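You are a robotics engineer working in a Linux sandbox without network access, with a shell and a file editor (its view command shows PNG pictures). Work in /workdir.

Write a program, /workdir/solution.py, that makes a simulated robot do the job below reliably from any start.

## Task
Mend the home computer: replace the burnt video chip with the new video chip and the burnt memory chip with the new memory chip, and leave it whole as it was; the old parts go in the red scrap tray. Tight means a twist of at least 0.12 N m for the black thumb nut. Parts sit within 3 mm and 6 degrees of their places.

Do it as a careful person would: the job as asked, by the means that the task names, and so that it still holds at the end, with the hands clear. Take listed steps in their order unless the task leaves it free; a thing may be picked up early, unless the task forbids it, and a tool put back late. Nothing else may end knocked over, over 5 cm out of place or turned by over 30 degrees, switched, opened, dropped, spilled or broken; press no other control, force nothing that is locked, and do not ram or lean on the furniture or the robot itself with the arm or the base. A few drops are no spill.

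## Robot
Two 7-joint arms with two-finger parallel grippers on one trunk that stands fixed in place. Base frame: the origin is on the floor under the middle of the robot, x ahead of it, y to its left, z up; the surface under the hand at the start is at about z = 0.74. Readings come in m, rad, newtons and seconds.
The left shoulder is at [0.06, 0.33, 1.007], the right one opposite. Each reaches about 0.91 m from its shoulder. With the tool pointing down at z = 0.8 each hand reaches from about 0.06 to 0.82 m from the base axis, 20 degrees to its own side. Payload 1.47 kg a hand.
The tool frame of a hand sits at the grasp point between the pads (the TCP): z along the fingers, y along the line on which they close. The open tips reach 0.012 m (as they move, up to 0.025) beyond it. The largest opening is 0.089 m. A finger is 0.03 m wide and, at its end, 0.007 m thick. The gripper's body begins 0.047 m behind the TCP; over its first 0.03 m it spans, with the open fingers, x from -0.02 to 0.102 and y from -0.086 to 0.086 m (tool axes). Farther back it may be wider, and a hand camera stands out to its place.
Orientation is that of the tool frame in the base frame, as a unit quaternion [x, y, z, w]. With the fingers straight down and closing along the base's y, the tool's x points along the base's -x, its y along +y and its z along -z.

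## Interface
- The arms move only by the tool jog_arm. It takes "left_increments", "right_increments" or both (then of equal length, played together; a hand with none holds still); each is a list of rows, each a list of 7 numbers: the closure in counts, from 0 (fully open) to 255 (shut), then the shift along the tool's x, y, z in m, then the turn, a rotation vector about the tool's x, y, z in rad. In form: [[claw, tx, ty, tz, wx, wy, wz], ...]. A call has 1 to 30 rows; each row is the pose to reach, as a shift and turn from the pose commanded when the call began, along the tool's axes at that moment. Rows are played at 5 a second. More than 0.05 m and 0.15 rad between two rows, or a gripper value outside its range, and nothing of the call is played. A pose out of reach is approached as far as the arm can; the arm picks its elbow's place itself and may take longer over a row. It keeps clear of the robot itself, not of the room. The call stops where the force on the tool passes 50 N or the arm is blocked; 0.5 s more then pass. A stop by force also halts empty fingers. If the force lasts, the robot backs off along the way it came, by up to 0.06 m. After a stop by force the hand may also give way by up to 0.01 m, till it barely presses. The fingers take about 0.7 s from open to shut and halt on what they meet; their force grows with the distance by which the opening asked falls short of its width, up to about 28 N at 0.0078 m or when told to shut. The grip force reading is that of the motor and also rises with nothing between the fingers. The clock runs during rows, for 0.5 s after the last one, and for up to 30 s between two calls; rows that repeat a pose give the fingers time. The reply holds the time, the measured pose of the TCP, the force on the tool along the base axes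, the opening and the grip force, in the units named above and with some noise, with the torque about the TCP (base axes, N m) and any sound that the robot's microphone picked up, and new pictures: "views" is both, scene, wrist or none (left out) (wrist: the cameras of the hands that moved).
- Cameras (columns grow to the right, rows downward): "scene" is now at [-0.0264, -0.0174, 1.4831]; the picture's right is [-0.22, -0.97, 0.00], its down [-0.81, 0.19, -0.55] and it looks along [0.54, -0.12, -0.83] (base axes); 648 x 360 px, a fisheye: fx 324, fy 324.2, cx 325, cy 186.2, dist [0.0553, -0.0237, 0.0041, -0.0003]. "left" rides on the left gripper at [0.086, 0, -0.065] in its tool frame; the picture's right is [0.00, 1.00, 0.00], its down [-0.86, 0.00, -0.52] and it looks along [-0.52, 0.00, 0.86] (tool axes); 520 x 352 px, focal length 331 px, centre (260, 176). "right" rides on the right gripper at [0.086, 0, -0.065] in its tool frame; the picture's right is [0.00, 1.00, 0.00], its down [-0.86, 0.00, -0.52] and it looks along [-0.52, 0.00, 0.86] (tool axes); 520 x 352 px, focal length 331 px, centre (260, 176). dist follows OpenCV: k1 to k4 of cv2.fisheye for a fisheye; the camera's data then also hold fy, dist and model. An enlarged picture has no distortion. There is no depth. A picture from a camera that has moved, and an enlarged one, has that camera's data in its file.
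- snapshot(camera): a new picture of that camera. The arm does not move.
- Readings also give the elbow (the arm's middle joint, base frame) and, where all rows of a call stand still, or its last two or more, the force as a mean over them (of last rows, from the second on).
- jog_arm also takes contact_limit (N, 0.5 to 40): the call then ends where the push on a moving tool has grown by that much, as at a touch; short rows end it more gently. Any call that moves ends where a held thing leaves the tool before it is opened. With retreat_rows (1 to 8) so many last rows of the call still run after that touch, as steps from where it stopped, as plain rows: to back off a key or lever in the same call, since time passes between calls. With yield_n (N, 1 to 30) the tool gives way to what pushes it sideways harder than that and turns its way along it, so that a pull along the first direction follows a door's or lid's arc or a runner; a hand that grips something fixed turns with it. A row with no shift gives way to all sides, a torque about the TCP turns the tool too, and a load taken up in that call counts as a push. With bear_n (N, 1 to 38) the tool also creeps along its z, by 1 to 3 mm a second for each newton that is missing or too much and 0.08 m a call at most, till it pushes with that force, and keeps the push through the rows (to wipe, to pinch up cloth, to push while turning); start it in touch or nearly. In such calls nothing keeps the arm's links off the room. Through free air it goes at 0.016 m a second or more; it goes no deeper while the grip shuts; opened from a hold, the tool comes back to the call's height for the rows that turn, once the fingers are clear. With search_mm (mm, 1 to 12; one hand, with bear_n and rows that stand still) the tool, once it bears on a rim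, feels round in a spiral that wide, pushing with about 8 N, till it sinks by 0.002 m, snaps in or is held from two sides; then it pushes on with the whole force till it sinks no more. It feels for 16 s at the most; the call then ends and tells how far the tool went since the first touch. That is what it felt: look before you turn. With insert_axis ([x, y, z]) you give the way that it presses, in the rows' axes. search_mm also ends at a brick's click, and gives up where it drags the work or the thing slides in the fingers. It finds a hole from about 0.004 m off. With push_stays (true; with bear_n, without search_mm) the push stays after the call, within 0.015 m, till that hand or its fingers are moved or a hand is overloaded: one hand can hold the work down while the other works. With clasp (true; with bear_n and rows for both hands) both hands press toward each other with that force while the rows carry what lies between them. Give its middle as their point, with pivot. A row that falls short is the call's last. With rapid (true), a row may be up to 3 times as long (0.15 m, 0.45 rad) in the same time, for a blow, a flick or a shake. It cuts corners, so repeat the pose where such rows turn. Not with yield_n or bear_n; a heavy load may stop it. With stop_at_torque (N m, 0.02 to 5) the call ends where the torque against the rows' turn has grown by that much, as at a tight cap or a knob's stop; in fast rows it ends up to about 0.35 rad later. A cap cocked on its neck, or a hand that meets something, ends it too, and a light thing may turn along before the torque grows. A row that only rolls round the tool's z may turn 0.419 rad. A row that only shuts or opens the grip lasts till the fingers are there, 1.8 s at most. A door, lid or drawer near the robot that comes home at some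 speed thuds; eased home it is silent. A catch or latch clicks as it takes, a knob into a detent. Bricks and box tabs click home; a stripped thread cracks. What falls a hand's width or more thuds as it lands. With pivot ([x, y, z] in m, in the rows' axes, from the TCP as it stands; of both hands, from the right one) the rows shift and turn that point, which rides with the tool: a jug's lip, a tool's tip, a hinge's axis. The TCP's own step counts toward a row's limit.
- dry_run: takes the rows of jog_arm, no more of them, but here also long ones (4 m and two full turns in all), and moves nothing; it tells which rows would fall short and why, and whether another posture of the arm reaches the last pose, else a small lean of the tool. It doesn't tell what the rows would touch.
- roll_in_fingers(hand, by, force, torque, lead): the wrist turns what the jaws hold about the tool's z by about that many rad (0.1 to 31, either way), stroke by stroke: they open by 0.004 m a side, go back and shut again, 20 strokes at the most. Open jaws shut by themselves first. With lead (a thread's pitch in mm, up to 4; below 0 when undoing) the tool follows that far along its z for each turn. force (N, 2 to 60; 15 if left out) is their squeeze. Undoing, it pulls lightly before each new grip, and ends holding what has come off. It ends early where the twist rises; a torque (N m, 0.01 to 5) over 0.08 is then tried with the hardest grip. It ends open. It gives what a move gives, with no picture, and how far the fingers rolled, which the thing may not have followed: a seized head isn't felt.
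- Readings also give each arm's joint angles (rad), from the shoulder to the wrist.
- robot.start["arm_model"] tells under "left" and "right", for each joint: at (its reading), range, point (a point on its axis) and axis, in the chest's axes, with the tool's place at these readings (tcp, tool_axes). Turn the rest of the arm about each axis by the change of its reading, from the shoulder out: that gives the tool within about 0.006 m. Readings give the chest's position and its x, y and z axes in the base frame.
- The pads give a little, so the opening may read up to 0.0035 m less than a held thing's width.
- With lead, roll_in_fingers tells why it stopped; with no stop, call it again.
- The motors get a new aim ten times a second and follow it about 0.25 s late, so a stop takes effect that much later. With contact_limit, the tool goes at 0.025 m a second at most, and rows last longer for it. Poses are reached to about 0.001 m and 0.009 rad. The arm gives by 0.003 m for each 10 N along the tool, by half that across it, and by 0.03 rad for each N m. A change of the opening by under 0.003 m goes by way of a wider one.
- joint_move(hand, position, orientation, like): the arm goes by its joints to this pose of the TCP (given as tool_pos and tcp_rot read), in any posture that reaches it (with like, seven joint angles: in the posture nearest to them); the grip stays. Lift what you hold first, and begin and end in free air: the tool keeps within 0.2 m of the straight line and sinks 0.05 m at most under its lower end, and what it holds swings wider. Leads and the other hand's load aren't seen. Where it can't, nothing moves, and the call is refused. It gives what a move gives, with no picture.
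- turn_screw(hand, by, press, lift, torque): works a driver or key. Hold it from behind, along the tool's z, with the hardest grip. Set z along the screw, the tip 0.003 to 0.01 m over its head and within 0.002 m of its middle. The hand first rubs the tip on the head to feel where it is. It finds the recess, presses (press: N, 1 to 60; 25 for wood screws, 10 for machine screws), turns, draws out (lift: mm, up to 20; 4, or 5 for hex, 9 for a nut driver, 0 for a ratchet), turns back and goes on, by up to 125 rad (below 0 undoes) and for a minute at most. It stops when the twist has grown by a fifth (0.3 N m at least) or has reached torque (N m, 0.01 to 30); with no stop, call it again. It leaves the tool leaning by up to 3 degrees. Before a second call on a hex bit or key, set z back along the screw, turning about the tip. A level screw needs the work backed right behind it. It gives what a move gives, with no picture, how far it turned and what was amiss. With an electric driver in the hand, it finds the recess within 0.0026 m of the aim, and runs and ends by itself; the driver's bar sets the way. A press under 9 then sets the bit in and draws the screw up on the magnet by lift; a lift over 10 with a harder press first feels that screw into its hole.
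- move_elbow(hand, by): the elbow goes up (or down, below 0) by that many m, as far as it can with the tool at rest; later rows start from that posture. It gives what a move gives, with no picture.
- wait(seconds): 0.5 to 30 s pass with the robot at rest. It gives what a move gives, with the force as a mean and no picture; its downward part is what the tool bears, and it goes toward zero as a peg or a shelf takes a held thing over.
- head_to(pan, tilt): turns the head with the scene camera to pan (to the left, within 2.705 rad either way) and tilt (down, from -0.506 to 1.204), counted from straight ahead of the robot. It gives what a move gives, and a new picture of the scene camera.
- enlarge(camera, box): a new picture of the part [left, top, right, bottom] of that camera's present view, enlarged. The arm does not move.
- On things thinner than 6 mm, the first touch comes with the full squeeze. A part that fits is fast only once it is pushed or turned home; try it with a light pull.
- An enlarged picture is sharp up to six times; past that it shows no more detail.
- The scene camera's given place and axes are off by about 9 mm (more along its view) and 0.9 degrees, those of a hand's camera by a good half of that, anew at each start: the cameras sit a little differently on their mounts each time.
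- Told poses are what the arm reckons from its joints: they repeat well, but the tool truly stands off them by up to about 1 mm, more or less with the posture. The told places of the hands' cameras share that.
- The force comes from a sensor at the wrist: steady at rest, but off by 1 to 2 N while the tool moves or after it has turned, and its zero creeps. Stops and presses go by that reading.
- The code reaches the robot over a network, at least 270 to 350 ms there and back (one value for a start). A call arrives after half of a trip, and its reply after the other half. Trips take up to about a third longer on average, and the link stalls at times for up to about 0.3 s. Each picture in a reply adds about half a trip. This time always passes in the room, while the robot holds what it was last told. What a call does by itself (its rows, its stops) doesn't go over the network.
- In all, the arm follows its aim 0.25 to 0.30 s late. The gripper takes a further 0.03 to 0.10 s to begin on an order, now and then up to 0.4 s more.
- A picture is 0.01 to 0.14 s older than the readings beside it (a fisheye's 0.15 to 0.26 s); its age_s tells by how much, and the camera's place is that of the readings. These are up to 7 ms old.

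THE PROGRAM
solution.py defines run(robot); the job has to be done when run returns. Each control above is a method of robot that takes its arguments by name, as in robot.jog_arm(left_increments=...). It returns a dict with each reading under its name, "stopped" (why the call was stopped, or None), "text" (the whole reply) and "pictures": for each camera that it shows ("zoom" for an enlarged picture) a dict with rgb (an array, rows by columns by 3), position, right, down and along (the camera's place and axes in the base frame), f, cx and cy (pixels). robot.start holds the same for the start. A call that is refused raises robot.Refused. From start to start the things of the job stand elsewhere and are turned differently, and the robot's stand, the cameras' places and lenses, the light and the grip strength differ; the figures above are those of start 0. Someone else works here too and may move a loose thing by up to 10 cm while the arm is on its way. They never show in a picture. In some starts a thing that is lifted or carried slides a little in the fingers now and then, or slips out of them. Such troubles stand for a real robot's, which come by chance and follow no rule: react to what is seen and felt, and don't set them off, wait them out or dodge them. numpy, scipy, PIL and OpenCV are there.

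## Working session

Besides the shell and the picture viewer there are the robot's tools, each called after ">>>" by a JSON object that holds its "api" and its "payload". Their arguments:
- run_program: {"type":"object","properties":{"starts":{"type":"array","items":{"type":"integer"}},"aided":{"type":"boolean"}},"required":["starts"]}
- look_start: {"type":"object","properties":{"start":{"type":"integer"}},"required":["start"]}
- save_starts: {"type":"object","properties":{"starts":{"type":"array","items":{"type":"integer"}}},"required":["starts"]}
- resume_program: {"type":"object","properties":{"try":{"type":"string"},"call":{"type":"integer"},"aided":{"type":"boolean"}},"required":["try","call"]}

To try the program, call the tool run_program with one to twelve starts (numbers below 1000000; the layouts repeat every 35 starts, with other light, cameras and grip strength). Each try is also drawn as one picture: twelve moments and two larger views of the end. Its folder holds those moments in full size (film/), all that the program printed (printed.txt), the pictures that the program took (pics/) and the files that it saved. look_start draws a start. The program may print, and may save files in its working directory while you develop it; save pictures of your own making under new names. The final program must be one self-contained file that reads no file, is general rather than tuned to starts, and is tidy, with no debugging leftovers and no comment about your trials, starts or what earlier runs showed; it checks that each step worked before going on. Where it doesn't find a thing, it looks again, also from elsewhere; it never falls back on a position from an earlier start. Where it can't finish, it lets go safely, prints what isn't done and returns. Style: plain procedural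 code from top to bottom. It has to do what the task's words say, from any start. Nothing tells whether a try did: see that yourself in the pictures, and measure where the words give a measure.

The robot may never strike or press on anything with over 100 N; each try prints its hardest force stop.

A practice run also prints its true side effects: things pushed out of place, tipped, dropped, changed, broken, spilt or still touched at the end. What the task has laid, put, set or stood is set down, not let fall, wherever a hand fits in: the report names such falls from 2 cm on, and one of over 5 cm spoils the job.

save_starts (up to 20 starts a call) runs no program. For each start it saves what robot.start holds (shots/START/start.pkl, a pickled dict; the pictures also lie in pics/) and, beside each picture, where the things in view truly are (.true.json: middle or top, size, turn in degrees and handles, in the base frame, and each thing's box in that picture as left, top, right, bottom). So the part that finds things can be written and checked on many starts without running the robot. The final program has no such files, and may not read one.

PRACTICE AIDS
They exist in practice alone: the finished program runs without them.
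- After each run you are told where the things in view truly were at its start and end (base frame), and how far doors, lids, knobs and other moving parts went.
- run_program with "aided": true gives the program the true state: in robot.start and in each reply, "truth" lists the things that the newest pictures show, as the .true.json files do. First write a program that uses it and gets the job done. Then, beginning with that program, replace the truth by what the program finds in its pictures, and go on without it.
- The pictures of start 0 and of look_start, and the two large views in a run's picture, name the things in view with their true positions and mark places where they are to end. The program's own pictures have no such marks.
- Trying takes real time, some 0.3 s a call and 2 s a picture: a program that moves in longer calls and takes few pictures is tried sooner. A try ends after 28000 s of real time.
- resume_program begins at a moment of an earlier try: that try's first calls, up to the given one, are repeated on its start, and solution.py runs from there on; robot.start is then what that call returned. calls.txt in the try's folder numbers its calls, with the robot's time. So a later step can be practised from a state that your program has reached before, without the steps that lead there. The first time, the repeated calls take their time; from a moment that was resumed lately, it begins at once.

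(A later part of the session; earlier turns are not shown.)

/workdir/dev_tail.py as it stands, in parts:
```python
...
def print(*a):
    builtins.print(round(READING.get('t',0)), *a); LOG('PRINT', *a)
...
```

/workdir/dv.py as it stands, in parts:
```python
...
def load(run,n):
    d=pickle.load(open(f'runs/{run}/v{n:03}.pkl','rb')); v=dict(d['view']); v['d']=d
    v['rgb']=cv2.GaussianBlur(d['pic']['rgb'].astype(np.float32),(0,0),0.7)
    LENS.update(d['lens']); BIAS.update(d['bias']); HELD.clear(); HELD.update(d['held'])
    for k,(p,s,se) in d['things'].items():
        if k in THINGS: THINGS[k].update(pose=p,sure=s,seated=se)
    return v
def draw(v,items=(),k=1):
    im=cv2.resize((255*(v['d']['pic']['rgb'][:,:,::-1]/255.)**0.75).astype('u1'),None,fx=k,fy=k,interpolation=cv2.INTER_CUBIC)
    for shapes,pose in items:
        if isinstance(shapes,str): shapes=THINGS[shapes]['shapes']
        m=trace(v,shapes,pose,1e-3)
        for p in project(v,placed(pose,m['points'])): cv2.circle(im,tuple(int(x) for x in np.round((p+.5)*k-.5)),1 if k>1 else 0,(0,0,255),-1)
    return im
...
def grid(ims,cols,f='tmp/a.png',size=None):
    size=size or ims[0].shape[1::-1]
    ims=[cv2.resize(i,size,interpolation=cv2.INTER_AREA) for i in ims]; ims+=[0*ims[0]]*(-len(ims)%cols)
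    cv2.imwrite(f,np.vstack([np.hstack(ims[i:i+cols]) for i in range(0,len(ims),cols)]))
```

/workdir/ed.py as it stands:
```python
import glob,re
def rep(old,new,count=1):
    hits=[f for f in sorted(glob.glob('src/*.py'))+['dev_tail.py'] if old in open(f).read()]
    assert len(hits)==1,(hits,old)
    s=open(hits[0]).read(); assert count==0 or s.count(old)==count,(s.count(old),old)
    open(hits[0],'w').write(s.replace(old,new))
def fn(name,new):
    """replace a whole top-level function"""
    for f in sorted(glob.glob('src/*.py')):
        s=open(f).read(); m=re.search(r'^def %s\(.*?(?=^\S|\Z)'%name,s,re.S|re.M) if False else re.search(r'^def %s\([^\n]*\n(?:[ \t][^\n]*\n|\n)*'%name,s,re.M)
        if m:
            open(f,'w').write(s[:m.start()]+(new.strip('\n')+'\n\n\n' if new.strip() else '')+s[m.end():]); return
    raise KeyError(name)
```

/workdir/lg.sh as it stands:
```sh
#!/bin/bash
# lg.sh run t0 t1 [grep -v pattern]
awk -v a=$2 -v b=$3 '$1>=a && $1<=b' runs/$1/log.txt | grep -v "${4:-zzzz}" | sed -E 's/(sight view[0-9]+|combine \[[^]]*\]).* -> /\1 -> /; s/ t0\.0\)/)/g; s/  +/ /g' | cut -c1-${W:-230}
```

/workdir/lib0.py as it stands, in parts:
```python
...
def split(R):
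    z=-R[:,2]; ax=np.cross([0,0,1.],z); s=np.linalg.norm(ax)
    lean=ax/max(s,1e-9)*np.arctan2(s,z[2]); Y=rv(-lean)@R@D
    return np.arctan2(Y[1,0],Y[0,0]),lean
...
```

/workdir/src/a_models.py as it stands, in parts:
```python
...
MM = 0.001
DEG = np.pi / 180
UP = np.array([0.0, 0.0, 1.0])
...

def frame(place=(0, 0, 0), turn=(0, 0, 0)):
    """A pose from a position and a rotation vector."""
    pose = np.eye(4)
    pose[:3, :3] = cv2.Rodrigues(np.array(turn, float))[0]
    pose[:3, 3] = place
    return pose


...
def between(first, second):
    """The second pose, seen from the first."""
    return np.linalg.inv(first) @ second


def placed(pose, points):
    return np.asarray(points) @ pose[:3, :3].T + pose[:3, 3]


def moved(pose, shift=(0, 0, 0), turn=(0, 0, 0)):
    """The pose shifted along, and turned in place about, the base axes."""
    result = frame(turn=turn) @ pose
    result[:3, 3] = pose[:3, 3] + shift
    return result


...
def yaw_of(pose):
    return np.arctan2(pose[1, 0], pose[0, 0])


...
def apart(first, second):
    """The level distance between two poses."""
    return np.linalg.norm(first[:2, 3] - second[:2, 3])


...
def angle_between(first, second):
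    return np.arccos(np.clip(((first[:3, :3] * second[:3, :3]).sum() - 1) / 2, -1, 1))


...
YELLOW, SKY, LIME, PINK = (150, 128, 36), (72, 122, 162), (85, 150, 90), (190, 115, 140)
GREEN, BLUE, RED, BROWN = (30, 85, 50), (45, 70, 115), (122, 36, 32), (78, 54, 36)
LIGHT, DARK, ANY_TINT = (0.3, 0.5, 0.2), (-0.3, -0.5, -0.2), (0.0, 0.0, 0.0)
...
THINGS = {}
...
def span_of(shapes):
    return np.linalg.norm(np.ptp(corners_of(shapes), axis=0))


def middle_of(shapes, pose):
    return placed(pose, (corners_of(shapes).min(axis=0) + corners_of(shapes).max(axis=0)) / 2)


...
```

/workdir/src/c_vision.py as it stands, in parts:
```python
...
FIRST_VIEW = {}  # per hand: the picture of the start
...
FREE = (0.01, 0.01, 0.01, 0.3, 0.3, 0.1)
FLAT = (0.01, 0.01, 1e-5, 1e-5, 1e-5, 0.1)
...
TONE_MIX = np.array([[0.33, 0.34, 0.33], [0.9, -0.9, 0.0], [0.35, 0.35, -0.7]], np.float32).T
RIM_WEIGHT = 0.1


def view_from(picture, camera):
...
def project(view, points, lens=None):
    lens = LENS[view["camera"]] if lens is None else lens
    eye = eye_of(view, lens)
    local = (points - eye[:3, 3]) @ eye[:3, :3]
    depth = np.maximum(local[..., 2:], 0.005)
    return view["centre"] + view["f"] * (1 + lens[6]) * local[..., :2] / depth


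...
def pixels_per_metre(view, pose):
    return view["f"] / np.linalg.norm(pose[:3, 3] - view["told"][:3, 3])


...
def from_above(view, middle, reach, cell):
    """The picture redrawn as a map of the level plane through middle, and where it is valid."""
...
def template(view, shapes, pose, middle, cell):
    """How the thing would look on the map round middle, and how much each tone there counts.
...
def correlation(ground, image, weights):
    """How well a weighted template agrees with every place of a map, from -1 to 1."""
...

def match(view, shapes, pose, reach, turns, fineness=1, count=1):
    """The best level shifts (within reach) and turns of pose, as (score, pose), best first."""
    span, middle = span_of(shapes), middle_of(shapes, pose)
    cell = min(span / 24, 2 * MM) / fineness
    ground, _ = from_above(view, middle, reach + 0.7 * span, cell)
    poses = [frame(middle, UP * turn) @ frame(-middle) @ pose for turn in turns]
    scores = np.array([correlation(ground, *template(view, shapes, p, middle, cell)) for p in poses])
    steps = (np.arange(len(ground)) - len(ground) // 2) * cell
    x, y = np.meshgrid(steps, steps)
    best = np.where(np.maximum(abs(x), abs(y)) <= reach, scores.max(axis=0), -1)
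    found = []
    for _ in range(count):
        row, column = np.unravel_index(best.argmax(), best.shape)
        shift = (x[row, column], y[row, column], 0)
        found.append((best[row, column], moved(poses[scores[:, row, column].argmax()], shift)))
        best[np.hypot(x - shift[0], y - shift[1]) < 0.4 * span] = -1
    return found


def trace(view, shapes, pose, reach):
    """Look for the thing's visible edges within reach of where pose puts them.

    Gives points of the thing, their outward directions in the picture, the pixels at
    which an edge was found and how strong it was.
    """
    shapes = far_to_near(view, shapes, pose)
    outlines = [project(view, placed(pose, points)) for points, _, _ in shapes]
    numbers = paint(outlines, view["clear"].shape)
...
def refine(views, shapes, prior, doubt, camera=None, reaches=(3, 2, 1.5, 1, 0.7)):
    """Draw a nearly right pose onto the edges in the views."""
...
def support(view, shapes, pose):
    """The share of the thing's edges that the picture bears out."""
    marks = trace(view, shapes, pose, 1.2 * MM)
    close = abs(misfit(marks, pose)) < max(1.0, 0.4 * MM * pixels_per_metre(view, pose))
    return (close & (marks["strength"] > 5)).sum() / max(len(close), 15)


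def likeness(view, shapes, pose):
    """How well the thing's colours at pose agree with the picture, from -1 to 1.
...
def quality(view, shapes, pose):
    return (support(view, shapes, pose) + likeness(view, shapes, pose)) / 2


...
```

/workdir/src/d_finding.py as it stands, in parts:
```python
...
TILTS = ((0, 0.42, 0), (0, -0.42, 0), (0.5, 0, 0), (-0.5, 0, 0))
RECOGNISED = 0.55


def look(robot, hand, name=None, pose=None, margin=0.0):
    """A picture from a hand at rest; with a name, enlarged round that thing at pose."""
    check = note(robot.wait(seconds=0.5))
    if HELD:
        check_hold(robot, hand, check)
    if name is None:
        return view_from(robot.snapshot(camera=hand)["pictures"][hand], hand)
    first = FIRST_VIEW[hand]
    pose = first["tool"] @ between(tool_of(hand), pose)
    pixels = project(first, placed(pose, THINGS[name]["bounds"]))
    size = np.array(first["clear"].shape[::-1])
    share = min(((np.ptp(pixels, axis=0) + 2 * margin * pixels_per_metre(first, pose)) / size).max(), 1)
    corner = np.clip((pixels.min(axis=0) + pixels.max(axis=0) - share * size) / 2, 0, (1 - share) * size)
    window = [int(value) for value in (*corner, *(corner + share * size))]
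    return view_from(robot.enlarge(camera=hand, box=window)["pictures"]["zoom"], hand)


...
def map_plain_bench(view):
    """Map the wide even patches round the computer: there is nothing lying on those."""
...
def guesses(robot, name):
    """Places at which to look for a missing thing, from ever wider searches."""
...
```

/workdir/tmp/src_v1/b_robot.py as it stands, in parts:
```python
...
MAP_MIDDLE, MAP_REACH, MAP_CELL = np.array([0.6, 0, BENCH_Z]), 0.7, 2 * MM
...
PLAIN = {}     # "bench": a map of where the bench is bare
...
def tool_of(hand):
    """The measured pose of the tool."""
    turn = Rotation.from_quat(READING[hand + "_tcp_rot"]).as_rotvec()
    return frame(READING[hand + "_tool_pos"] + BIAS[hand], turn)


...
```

```bash
cd /workdir && W=330 ./lg.sh 012_start12 1374 1500 | head -30; awk '($1>=762 && $1<=772)' runs/012_start12/moves.txt | cut -c1-250; cat > tmp/q.py <<'E'
exec(open('dv.py').read())
ims=[]
for r,n in (('12',116),('12',117),('12',118),('12',119),('12',120),('12',122)):
    v=load('012_start'+r,n); ims.append(draw(v))
grid(ims,3,size=(520,352))
E
python3 tmp/q.py
```

```text
1374.1 PRINT Setback: the far left nut slipped out of the fingers
1374.1 >>> fit far left nut call 752 real 1557
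1374.1 !! 753 stopped in row 1 (left hand): the held thing left the tool; the commanded pose is now the measured one
1380.2 sight view116 -> (735.0 100.1 782.3 y4.6 t29.4) sup 0.28 like 0.35 
1380.2 examine far left nut (712.9 130.2 795.0 y0.3) False -> None T[[709 248 748] y67.0 t180 z[0.74, 0.756]] T[[512 -38 748] y-158.0 t0 z[0.74, 0.756]] 
1383.5 candidates [view117] [..] [0] -> [(709.4 245.2 740.0 y0.0) (735.2 70.6 740.0 y0.0) (735.2 139.6 740.0 y0.0)] 
1388.0 sight view118 -> (708.6 248.7 740.8 y3.6 t24.6) sup 0.75 like 0.59 
1393.4 sight view119 -> (705.5 252.3 722.8 y5.4 t9.7) sup 0.62 like 0.55 
1393.4 combine [view118 view119] -> (708.0 250.4 734.3 y26.6 t10.8) 0.43/0.64 0.59/0.51 
1393.4 examine far left nut (709.4 245.2 740.0 y0.0) -> None T[[709 248 748] y67.0 t180 z[0.74, 0.756]] T[[512 -38 748] y-158.0 t0 z[0.74, 0.756]] 
1395.4 !! 768 left hand out of reach, approached as far as the arm can: row 5 (row 5: joint 1 at its end (1 is at the shoulder); short by 0.022 m and 0.0 rad)
1397.5 PRINT Setback: the left arm did not get to its goal
1397.5 >>> fit far left nut call 768 real 1578
1401.5 sight view120 -> (733.6 102.4 798.0 y3.7 t34.7) sup 0.27 like 0.28 
1401.5 examine far left nut (712.9 130.2 795.0 y0.3) False -> None T[[709 248 748] y67.0 t180 z[0.74, 0.756]] T[[512 -38 748] y-158.0 t0 z[0.74, 0.756]] 
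1404.7 candidates [view121] [..] [0] -> [(709.5 245.1 740.0 y0.0) (735.3 70.4 740.0 y0.0) (735.3 139.5 740.0 y0.0)] 
1408.5 sight view122 -> (709.0 249.2 740.4 y-7.6 t23.8) sup 0.73 like 0.60 
1413.1 sight view123 -> (708.6 248.9 738.7 y-4.2 t14.2) sup 0.76 like 0.62 
1413.1 combine [view122 view123] -> (708.0 250.4 734.7 y-2.9 t11.1) 0.46/0.64 0.62/0.61 
1413.1 examine far left nut (709.5 245.1 740.0 y0.0) -> (708.0 250.4 734.7 y-2.9 t11.1) T[[709 248 748] y67.0 t180 z[0.74, 0.756]] T[[512 -38 748] y-158.0 t0 z[0.74, 0.756]] 
1413.1 plan_proper_grip far left nut -> None 
1413.1 plan_any_grip far left nut [..] -> [left (708.7 248.4 766.5 y-3.8 t-1.6) 0.0200] 
1422.0 take far left nut [..] -> None (-0.3 -0.7 32.4 y-0.9 t-9.6) op 0.0187 
1432.4 set_down (701.8 251.6 772.1 y-90.0 t-9.6) -> None 
1435.0 sight view124 -> (697.5 249.1 740.6 y-85.0 t23.2) sup 0.76 like 0.58 
1439.7 sight view125 -> (694.2 252.5 723.0 y-86.2 t9.8) sup 0.65 like 0.61 
1439.7 combine [view124 view125] -> (696.6 250.8 734.3 y-64.3 t11.1) 0.44/0.61 0.64/0.63 
1439.7 examine far left nut (697.5 249.3 740.0 y-89.8) False -> (696.6 250.8 734.3 y-64.3 t11.1) 
1439.7 plan_proper_grip far left nut -> None 
1439.7 plan_any_grip far left nut [..] -> [left (697.3 249.4 766.0 y-64.3 t-0.1) 0.0200] 
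764 1392.1 l 8 0  (679.1 247.8 811.2 y-30.1 t-0.2) F [-0.2, 0.0, 0.4] Mz -0.01 op 0.0889 0.1 j7 0.094 
767 1395.4 l 1 0  (678.4 248.0 834.7 y-30.1 t-0.3) F [-0.2, 0.0, 0.1] Mz -0.02 op 0.0889 0.1 j7 0.084 
768 1397.5 l 5 0  (728.3 90.7 834.3 y-30.0 t-1.4) F [-0.3, 0.6, 0.0] Mz -0.02 op 0.0889 0.2 j7 0.164 left hand out of reach, approached as far as the arm can: row 5 (row 5: joint 1 at its end (1 is at the shoulder); short by 0.022 m and 0.0 rad)
769 1400.2 l 8 0  (712.8 131.0 866.7 y-90.2 t-0.2) F [0.0, 0.3, 0.0] Mz -0.01 op 0.0889 0.0 j7 -0.855 
772 1403.3 l 1 0  (712.6 130.9 909.7 y-90.0 t-0.2) F [0.1, 0.2, -0.4] Mz 0.0 op 0.0889 0.0 j7 -0.887 
```

View /workdir/tmp/a.png

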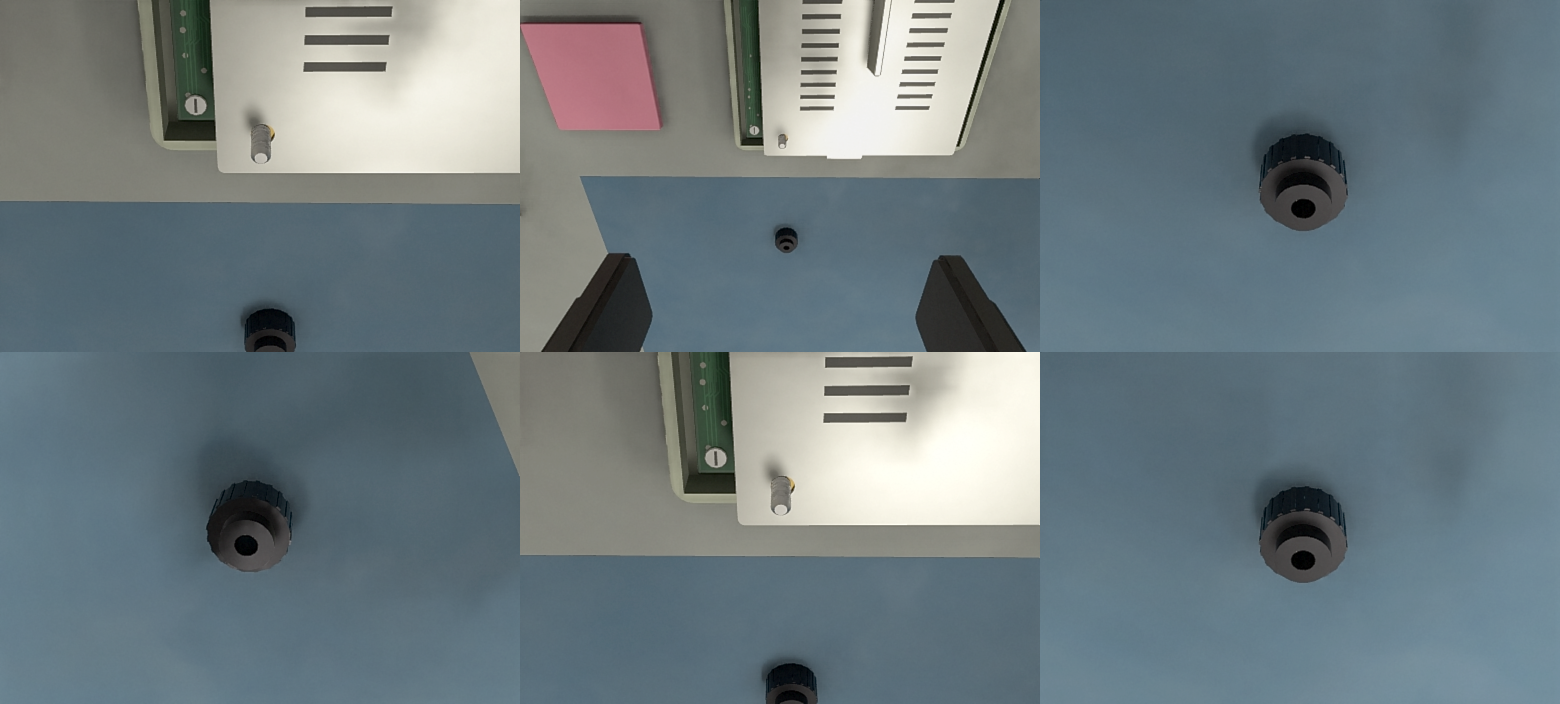

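```bash
cd /workdir && python3 - <<'E'
from ed import *
rep("(45, 70, 115)","(52, 82, 135)")
fn('match','''
def match(view, shapes, pose, reach, turns, fineness=1, count=1):
    """The best level shifts (within reach) and turns of pose, as (score, pose), best first."""
    span, middle = span_of(shapes), middle_of(shapes, pose)
    cell = min(span / 24, 2 * MM) / fineness
    ground, _ = from_above(view, middle, reach + 0.7 * span, cell)
    poses = [frame(middle, UP * turn) @ frame(-middle) @ pose for turn in turns]
    scores = np.array([correlation(ground, *template(view, shapes, p, middle, cell)) for p in poses])
    steps = (np.arange(len(ground)) - len(ground) // 2) * cell
    x, y = np.meshgrid(steps, steps)
    best = np.where(np.maximum(abs(x), abs(y)) <= reach, scores.max(axis=0), -1)
    found = []
    while len(found) < count and best.max() > -1:
        row, column = np.unravel_index(best.argmax(), best.shape)
        shift = (x[row, column], y[row, column], 0)
        found.append((best[row, column], moved(poses[scores[:, row, column].argmax()], shift)))
        best[np.hypot(x - shift[0], y - shift[1]) < 0.4 * span] = -1
    return found


def spot(view, shapes, pose, reach, sweep, count):
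    """Match coarsely, then finely round each of the best places; sweep is the widest turn."""
    turns = np.arange(-sweep, min(sweep + DEG, np.pi - DEG), 15 * DEG)
    fine = np.unique(np.arange(-3, 4) * min(sweep, 2.5 * DEG))
    return [match(view, shapes, rough, 4 * MM, fine, 2)[0]
            for _, rough in match(view, shapes, pose, reach, turns, 1, count)]
''')
fn('sight','''
def sight(view, shapes, guesses, reach, sweep, doubt=FREE):
    """The thing's pose in one view, within reach of a guess and turned by sweep at the most.

    The guesses are tried for as long as nothing fits well. Slots and fins repeat and
    two ends may look alike, so those near misses of the best fit are tried too.
    """
    def judged(pose):
        pose = refine([view], shapes, pose, doubt)
        return quality(view, shapes, pose), pose

    score, best = judged(guesses[0])
    for guess in guesses:
        for _, pose in spot(view, shapes, guess, reach, sweep, 2) if score < BEYOND_DOUBT else ():
            score, best = max((score, best), judged(pose), key=first)
    misses = [frame(np.array(shift) * MM) for shift in ((-7, 0, 0), (7, 0, 0), (0, -5, 0), (0, 5, 0))]
    if sweep > np.pi / 2:
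        misses.append(frame(turn=UP * np.pi))
    while True:
        rival, pose = max((judged(best @ miss) for miss in misses), key=first)
        if rival < score + 0.02:
            return best
        score, best = rival, pose
''')
rep("RIM_WEIGHT = 0.1\n","RIM_WEIGHT = 0.1\nRECOGNISED, BEYOND_DOUBT = 0.62, 0.82  # qualities of a fit\n")
rep("RECOGNISED = 0.55\n","")
rep('''def frame(place''','''def first(entry):
    return entry[0]


def frame(place''')
rep('''    first = FIRST_VIEW[hand]
    pose = first["tool"] @ between(tool_of(hand), pose)
    pixels = project(first, placed(pose, THINGS[name]["bounds"]))
    size = np.array(first["clear"].shape[::-1])
    share = min(((np.ptp(pixels, axis=0) + 2 * margin * pixels_per_metre(first, pose)) / size).max(), 1)
''','''    whole = FIRST_VIEW[hand]
    pose = whole["tool"] @ between(tool_of(hand), pose)
    pixels = project(whole, placed(pose, THINGS[name]["bounds"]))
    size = np.array(whole["clear"].shape[::-1])
    share = min(((np.ptp(pixels, axis=0) + 2 * margin * pixels_per_metre(whole, pose)) / size).max(), 1)
''')
E
cat > tmp/b2.py <<'E'
exec(open('bench.py').read().split("if __name__")[0])
import collections,random
cv2.setNumThreads(1)
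for a in sys.argv[1:]: exec(a)
cases=pickle.load(open('tmp/cases.pkl','rb')); random.seed(2); random.shuffle(cases); rs=np.random.RandomState(0)
res=collections.defaultdict(list); names=[k for k in THINGS if k not in('computer','far left nut','far right nut')]
for run,n,k,p,cam,ppm,held in cases:
    if cam=='scene' or (ppm<2 and k not in('shield','scrap tray','chip pad')): continue
    if FALSE:
        k=random.choice([x for x in names if not any(c[:3]==(run,n,x) for c in cases)])
    if len(res[k])>=9: continue
    v=load(run,n); s=THINGS[k]['shapes']
    if not FALSE and support(v,s,refine([v],s,p,FLAT))<0.6: continue
    g=frame(p[:3,3]+[*rs.uniform(-.02,.02,2),0],UP*rs.uniform(-3,3)); t=time.time()
    q=sight(v,s,[g],0.03,0 if 'nut' in k else np.pi)
    bad=apart(p,q)>0.003 or ('nut' not in k and abs(np.sin(yaw_of(p)-yaw_of(q)))>0.06 and k!='chip pad') or ('chip' in k[-4:] and angle_between(p,q)>0.2)
    res[k].append('%d,%d%s'%(100*support(v,s,q),100*likeness(v,s,q),'X(%s,%d)'%(run[9:],n) if (quality(v,s,q)>0.62 if FALSE else bad) else ''))
for k in sorted(res):
    if res[k]: print(k,' '.join(res[k]))
E
time (python3 tmp/b2.py FALSE=False > tmp/o1.txt &  python3 tmp/b2.py FALSE=True > tmp/o2.txt; wait); cat tmp/o1.txt; echo; cat tmp/o2.txt
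```

```text
burnt memory chip 92,74 90,71 69,57X(12,50)
burnt video chip 55,58X(17,90) 90,84 89,86 93,86 76,58 92,80 92,80 90,88 90,86
chip pad 100,98 100,98 91,87 100,98 100,97 100,98 100,98 100,98 100,97
clock board 84,66 85,68 73,72 88,67
heat sink 95,89 73,86 100,91 79,86 89,87X(17,215) 96,89 100,89 99,89 91,89
near nut 77,73 88,74 92,71 85,72 90,74 77,61 79,48 83,62 90,61
new memory chip 100,86 100,92 100,91 100,91 100,78
new video chip 100,88 100,96 100,96 100,96 100,94 100,91 100,91 100,88 100,94
scrap tray 96,94 96,92 92,97 87,90 95,91 96,93 96,92 86,89 96,92
shield 97,85 97,87 96,88 96,88 94,81 96,87 96,88 97,88 97,87

burnt memory chip 7,24 51,31 17,16 31,36 4,11 28,26 43,39 54,9 88,9
burnt video chip 23,-4 100,75X(6,49) 33,12 17,32 8,4 53,31 0,-13 50,8 21,12
chip pad 18,7 39,0 51,79X(17,27) 30,86 28,12 50,91X(12,33) 97,95X(6,45) 7,-63 32,86
clock board 21,69 27,16 16,2 23,14 2,27 29,6 4,13 27,33 3,-25
heat sink 5,90 21,31 6,-36 4,-34 4,-34 21,31 8,-21 14,91 25,93
near nut 41,4 14,12 39,14 45,9 41,15 29,16 21,13 18,10 34,3
new memory chip 62,43 44,58 36,2 11,56 4,58 38,7 13,26 19,1 11,58
new video chip 28,14 50,33 10,23 48,32 58,69X(12,53) 62,66X(17,28) 42,30 87,79X(24,131) 49,16
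scrap tray 0,-71 100,84X(17,90) 100,92X(12,38) 96,83X(17,146) 62,-45 6,-8 43,5 0,-71 88,91X(24,180)
shield 11,9 5,23 20,12 0,6 3,6 17,16 3,6 6,13 4,14
real	0m45.770s
user	1m18.320s
sys	0m0.187s
```

```bash
cd /workdir && cat > tmp/q.py <<'E'
exec(open('dv.py').read())
ims=[]
for r in ('012_start12','012_start17','012_start6','011_start19','011_start0','012_start24'):
    t=[x for x in load(r,2)['d']['truth'] if 'shield' in x['name']][0]
    v=load(r,2); THINGS['computer']['pose']=frame((*t['centre'][:2],.74),UP*-np.pi/2)
    map_plain_bench(v); g,_=from_above(v,MAP_MIDDLE,MAP_REACH,MAP_CELL)
    im=np.clip(np.exp(g@np.linalg.inv(TONE_MIX))-25,0,255).astype('u1')[:,:,::-1].copy()
    b=PLAIN['bench'].astype('u1'); c=cv2.morphologyEx(b,cv2.MORPH_CLOSE,cv2.getStructuringElement(cv2.MORPH_ELLIPSE,(101,101)))
    e=(cv2.distanceTransform(c,cv2.DIST_L2,5)*2>30).astype('u1')
    for m,col in ((b,(0,255,0)),(e,(0,0,255))): cv2.drawContours(im,cv2.findContours(m,cv2.RETR_LIST,1)[0],-1,col,1)
    ims.append(np.ascontiguousarray(im.transpose(1,0,2)[::-1,::-1][60:600,50:650]))
grid(ims,3)
E
python3 tmp/q.py
```

```text
(no output)
```

View /workdir/tmp/a.png

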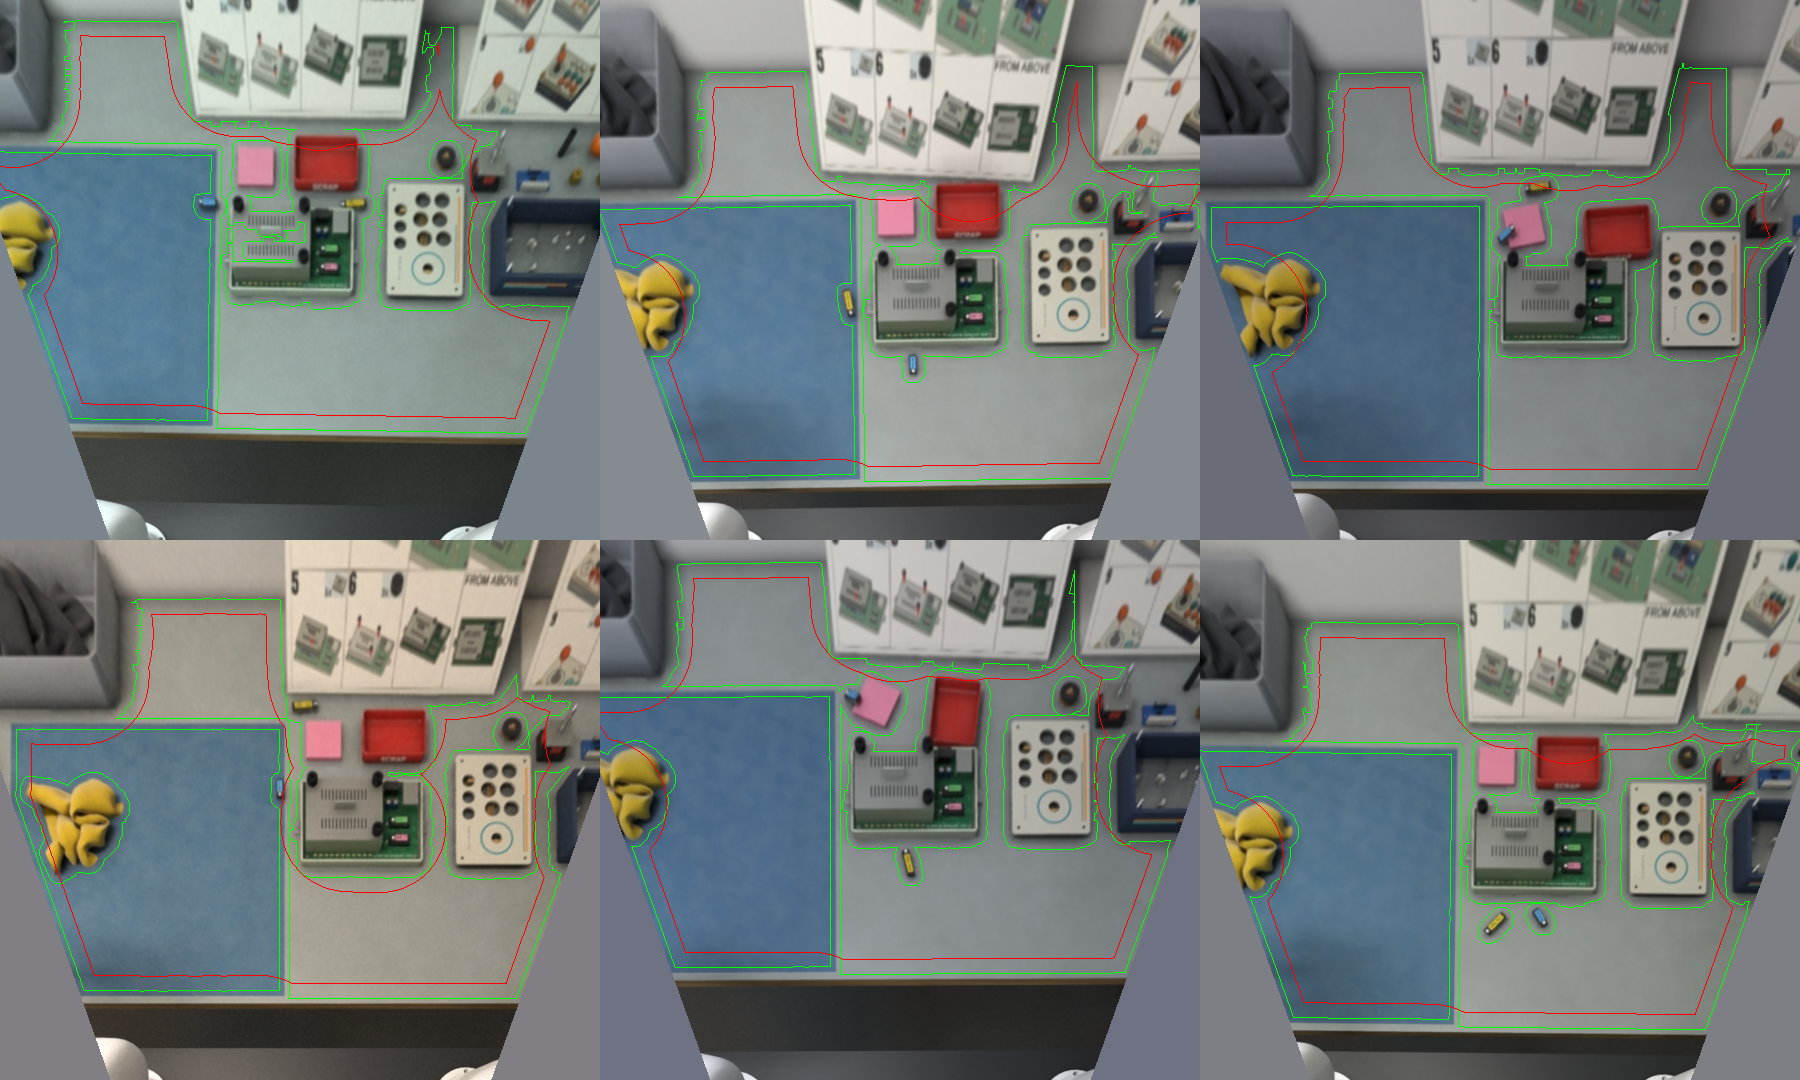

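```bash
cd /workdir && cat > tmp/q.py <<'E'
import json,glob,numpy as np
for s in range(35):
    T={}
    for f in glob.glob(f'shots/{s}/pics/*.true.json')+glob.glob(f'shots/{s}/*.true.json'):
        d=json.load(open(f)); d=d if isinstance(d,list) else d.get('things',d)
        for t in d: T[t['name']]=t
    c=T.get('tin shield',{}).get('centre')
    for n,t in T.items():
        if 'leaf' in n and c and abs(t['centre'][1]-c[1])<0.3: print(s,n[:20],np.round(np.array(t['centre'])-[c[0],c[1],0],3),t['size'],t.get('yaw'),t.get('tilt'),[round(T[k]['centre'][0]-c[0],3) for k in T if k.startswith('new') and 'chip' in k])
E
python3 tmp/q.py | head -40
```

```text
(no output)
```

```bash
cd /workdir && cat alltruth.py; ls shots shots/3 shots/3/pics | head -60; python3 -c "
import pickle,glob
seen={}
for f in glob.glob('runs/01[12]*/v0[0-9]*.pkl'):
    for t in pickle.load(open(f,'rb'))['truth'] or []: seen[t['name']]=(f,t)
for n,x in seen.items():
    if not any(w in n for w in ('chip','nut','sink','clock','shield')): print(x)"
```

```text
import json,glob
seen={}
for i in range(40):
    d={}
    for f in glob.glob(f'shots/{i}/pics/*.true.json'):
        for t in json.load(open(f))['things']:
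            d[(t['name'],tuple(t.get('centre',t.get('top'))))]=t
    sh=[c for (a,c) in d if a=='tin shield'][0]
    for (a,c),t in d.items():
        if a.startswith('new') or a=='scrap': continue
        k=(a,round(c[0]-sh[0],3),round(c[1]-sh[1],3),c[2])
        seen.setdefault(k,(t,[]))[1].append(i)
for k in sorted(seen): 
    t=dict(seen[k][0]); t.pop('box',None); t.pop('name'); t.pop('centre',None); print(k,t,len(seen[k][1]))
shots:
0
1
10
11
12
13
14
15
16
17
18
19
2
20
21
22
23
24
25
26
27
28
29
3
30
31
32
33
34
35
36
37
38
39
4
5
6
7
8
9

shots/3:
pics
start.pkl

shots/3/pics:
000_left.json
000_left.png
000_left.true.json
000_right.json
000_right.png
000_right.true.json
000_scene.json
000_scene.png
000_scene.true.json
('runs/012_start24/v056.pkl', {'name': 'scrap', 'top': [0.74, -0.135, 0.744], 'size': [0.119, 0.084], 'yaw': -90.0})
('runs/012_start24/v063.pkl', {'name': 'red scrap tray', 'centre': [0.74, -0.135, 0.751], 'size': [0.125, 0.09, 0.022], 'yaw': -90.0, 'tilt': 0, 'foot_top_z': [0.74, 0.762]})
('runs/012_start24/v056.pkl', {'name': 'control panel', 'centre': [0.59, -0.335, 0.753], 'size': [0.22, 0.15, 0.003], 'yaw': 0.0, 'tilt': 0, 'foot_top_z': [0.752, 0.755]})
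('runs/012_start24/v063.pkl', {'name': 'panel rest', 'centre': [0.59, -0.335, 0.746], 'size': [0.132, 0.1, 0.012], 'yaw': 0.0, 'tilt': 0, 'foot_top_z': [0.74, 0.752]})
('runs/012_start24/v027.pkl', {'name': 'home computer leaflet', 'centre': [0.927, -0.146, 0.873], 'size': [0.42, 0.193, 0.265], 'yaw': -90.0, 'tilt': 0, 'foot_top_z': [0.74, 1.005]})
('runs/012_start24/v056.pkl', {'name': 'arcade stick case', 'centre': [0.565, -0.58, 0.771], 'size': [0.22, 0.15, 0.063], 'yaw': -90.0, 'tilt': 0, 'foot_top_z': [0.74, 0.803]})
('runs/012_start24/v063.pkl', {'name': 'dust washer', 'centre': [0.76, -0.375, 0.751], 'size': [0.038, 0.038, 0.002], 'yaw': 90.0, 'tilt': 0, 'foot_top_z': [0.75, 0.752]})
('runs/012_start24/v044.pkl', {'name': 'folded black t-shirt', 'centre': [0.392, 0.79, 0.775], 'size': [0.189, 0.229, 0.021], 'yaw': -89.0, 'tilt': 0, 'foot_top_z': [0.765, 0.786]})
('runs/012_start24/v002.pkl', {'name': 'stall tray', 'centre': [0.455, 0.795, 0.754], 'size': [0.256, 0.42, 0.028], 'yaw': -90.0, 'tilt': 0, 'foot_top_z': [0.74, 0.768]})
('runs/012_start24/v056.pkl', {'name': 'yellow cloth', 'centre': [0.563, 0.505, 0.76], 'corners': [[0.459, 0.548, 0.75], [0.522, 0.45, 0.759], [0.616, 0.416, 0.741], [0.624, 0.586, 0.741]], 'top_z': 0.797, 'own_corners': [[0.459, 0.548, 0.75], [0.501, 0.466, 0.741], [0.616, 0.416, 0.741], [0.585, 0.573, 0.742]], 'lies_open': 0.23})
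('runs/012_start24/v090.pkl', {'name': 'lever unit', 'centre': [0.725, -0.455, 0.781], 'size': [0.052, 0.052, 0.083], 'yaw': -90.0, 'tilt': 0, 'foot_top_z': [0.74, 0.823]})
('runs/012_start24/v006.pkl', {'name': 'washer stand', 'centre': [0.76, -0.375, 0.747], 'size': [0.034, 0.034, 0.015], 'yaw': 90.0, 'tilt': 0, 'foot_top_z': [0.74, 0.755]})
('runs/012_start24/v020.pkl', {'name': 'encoder board', 'centre': [0.725, -0.555, 0.745], 'size': [0.066, 0.04, 0.011], 'yaw': -90.0, 'tilt': 0, 'foot_top_z': [0.74, 0.751]})
```

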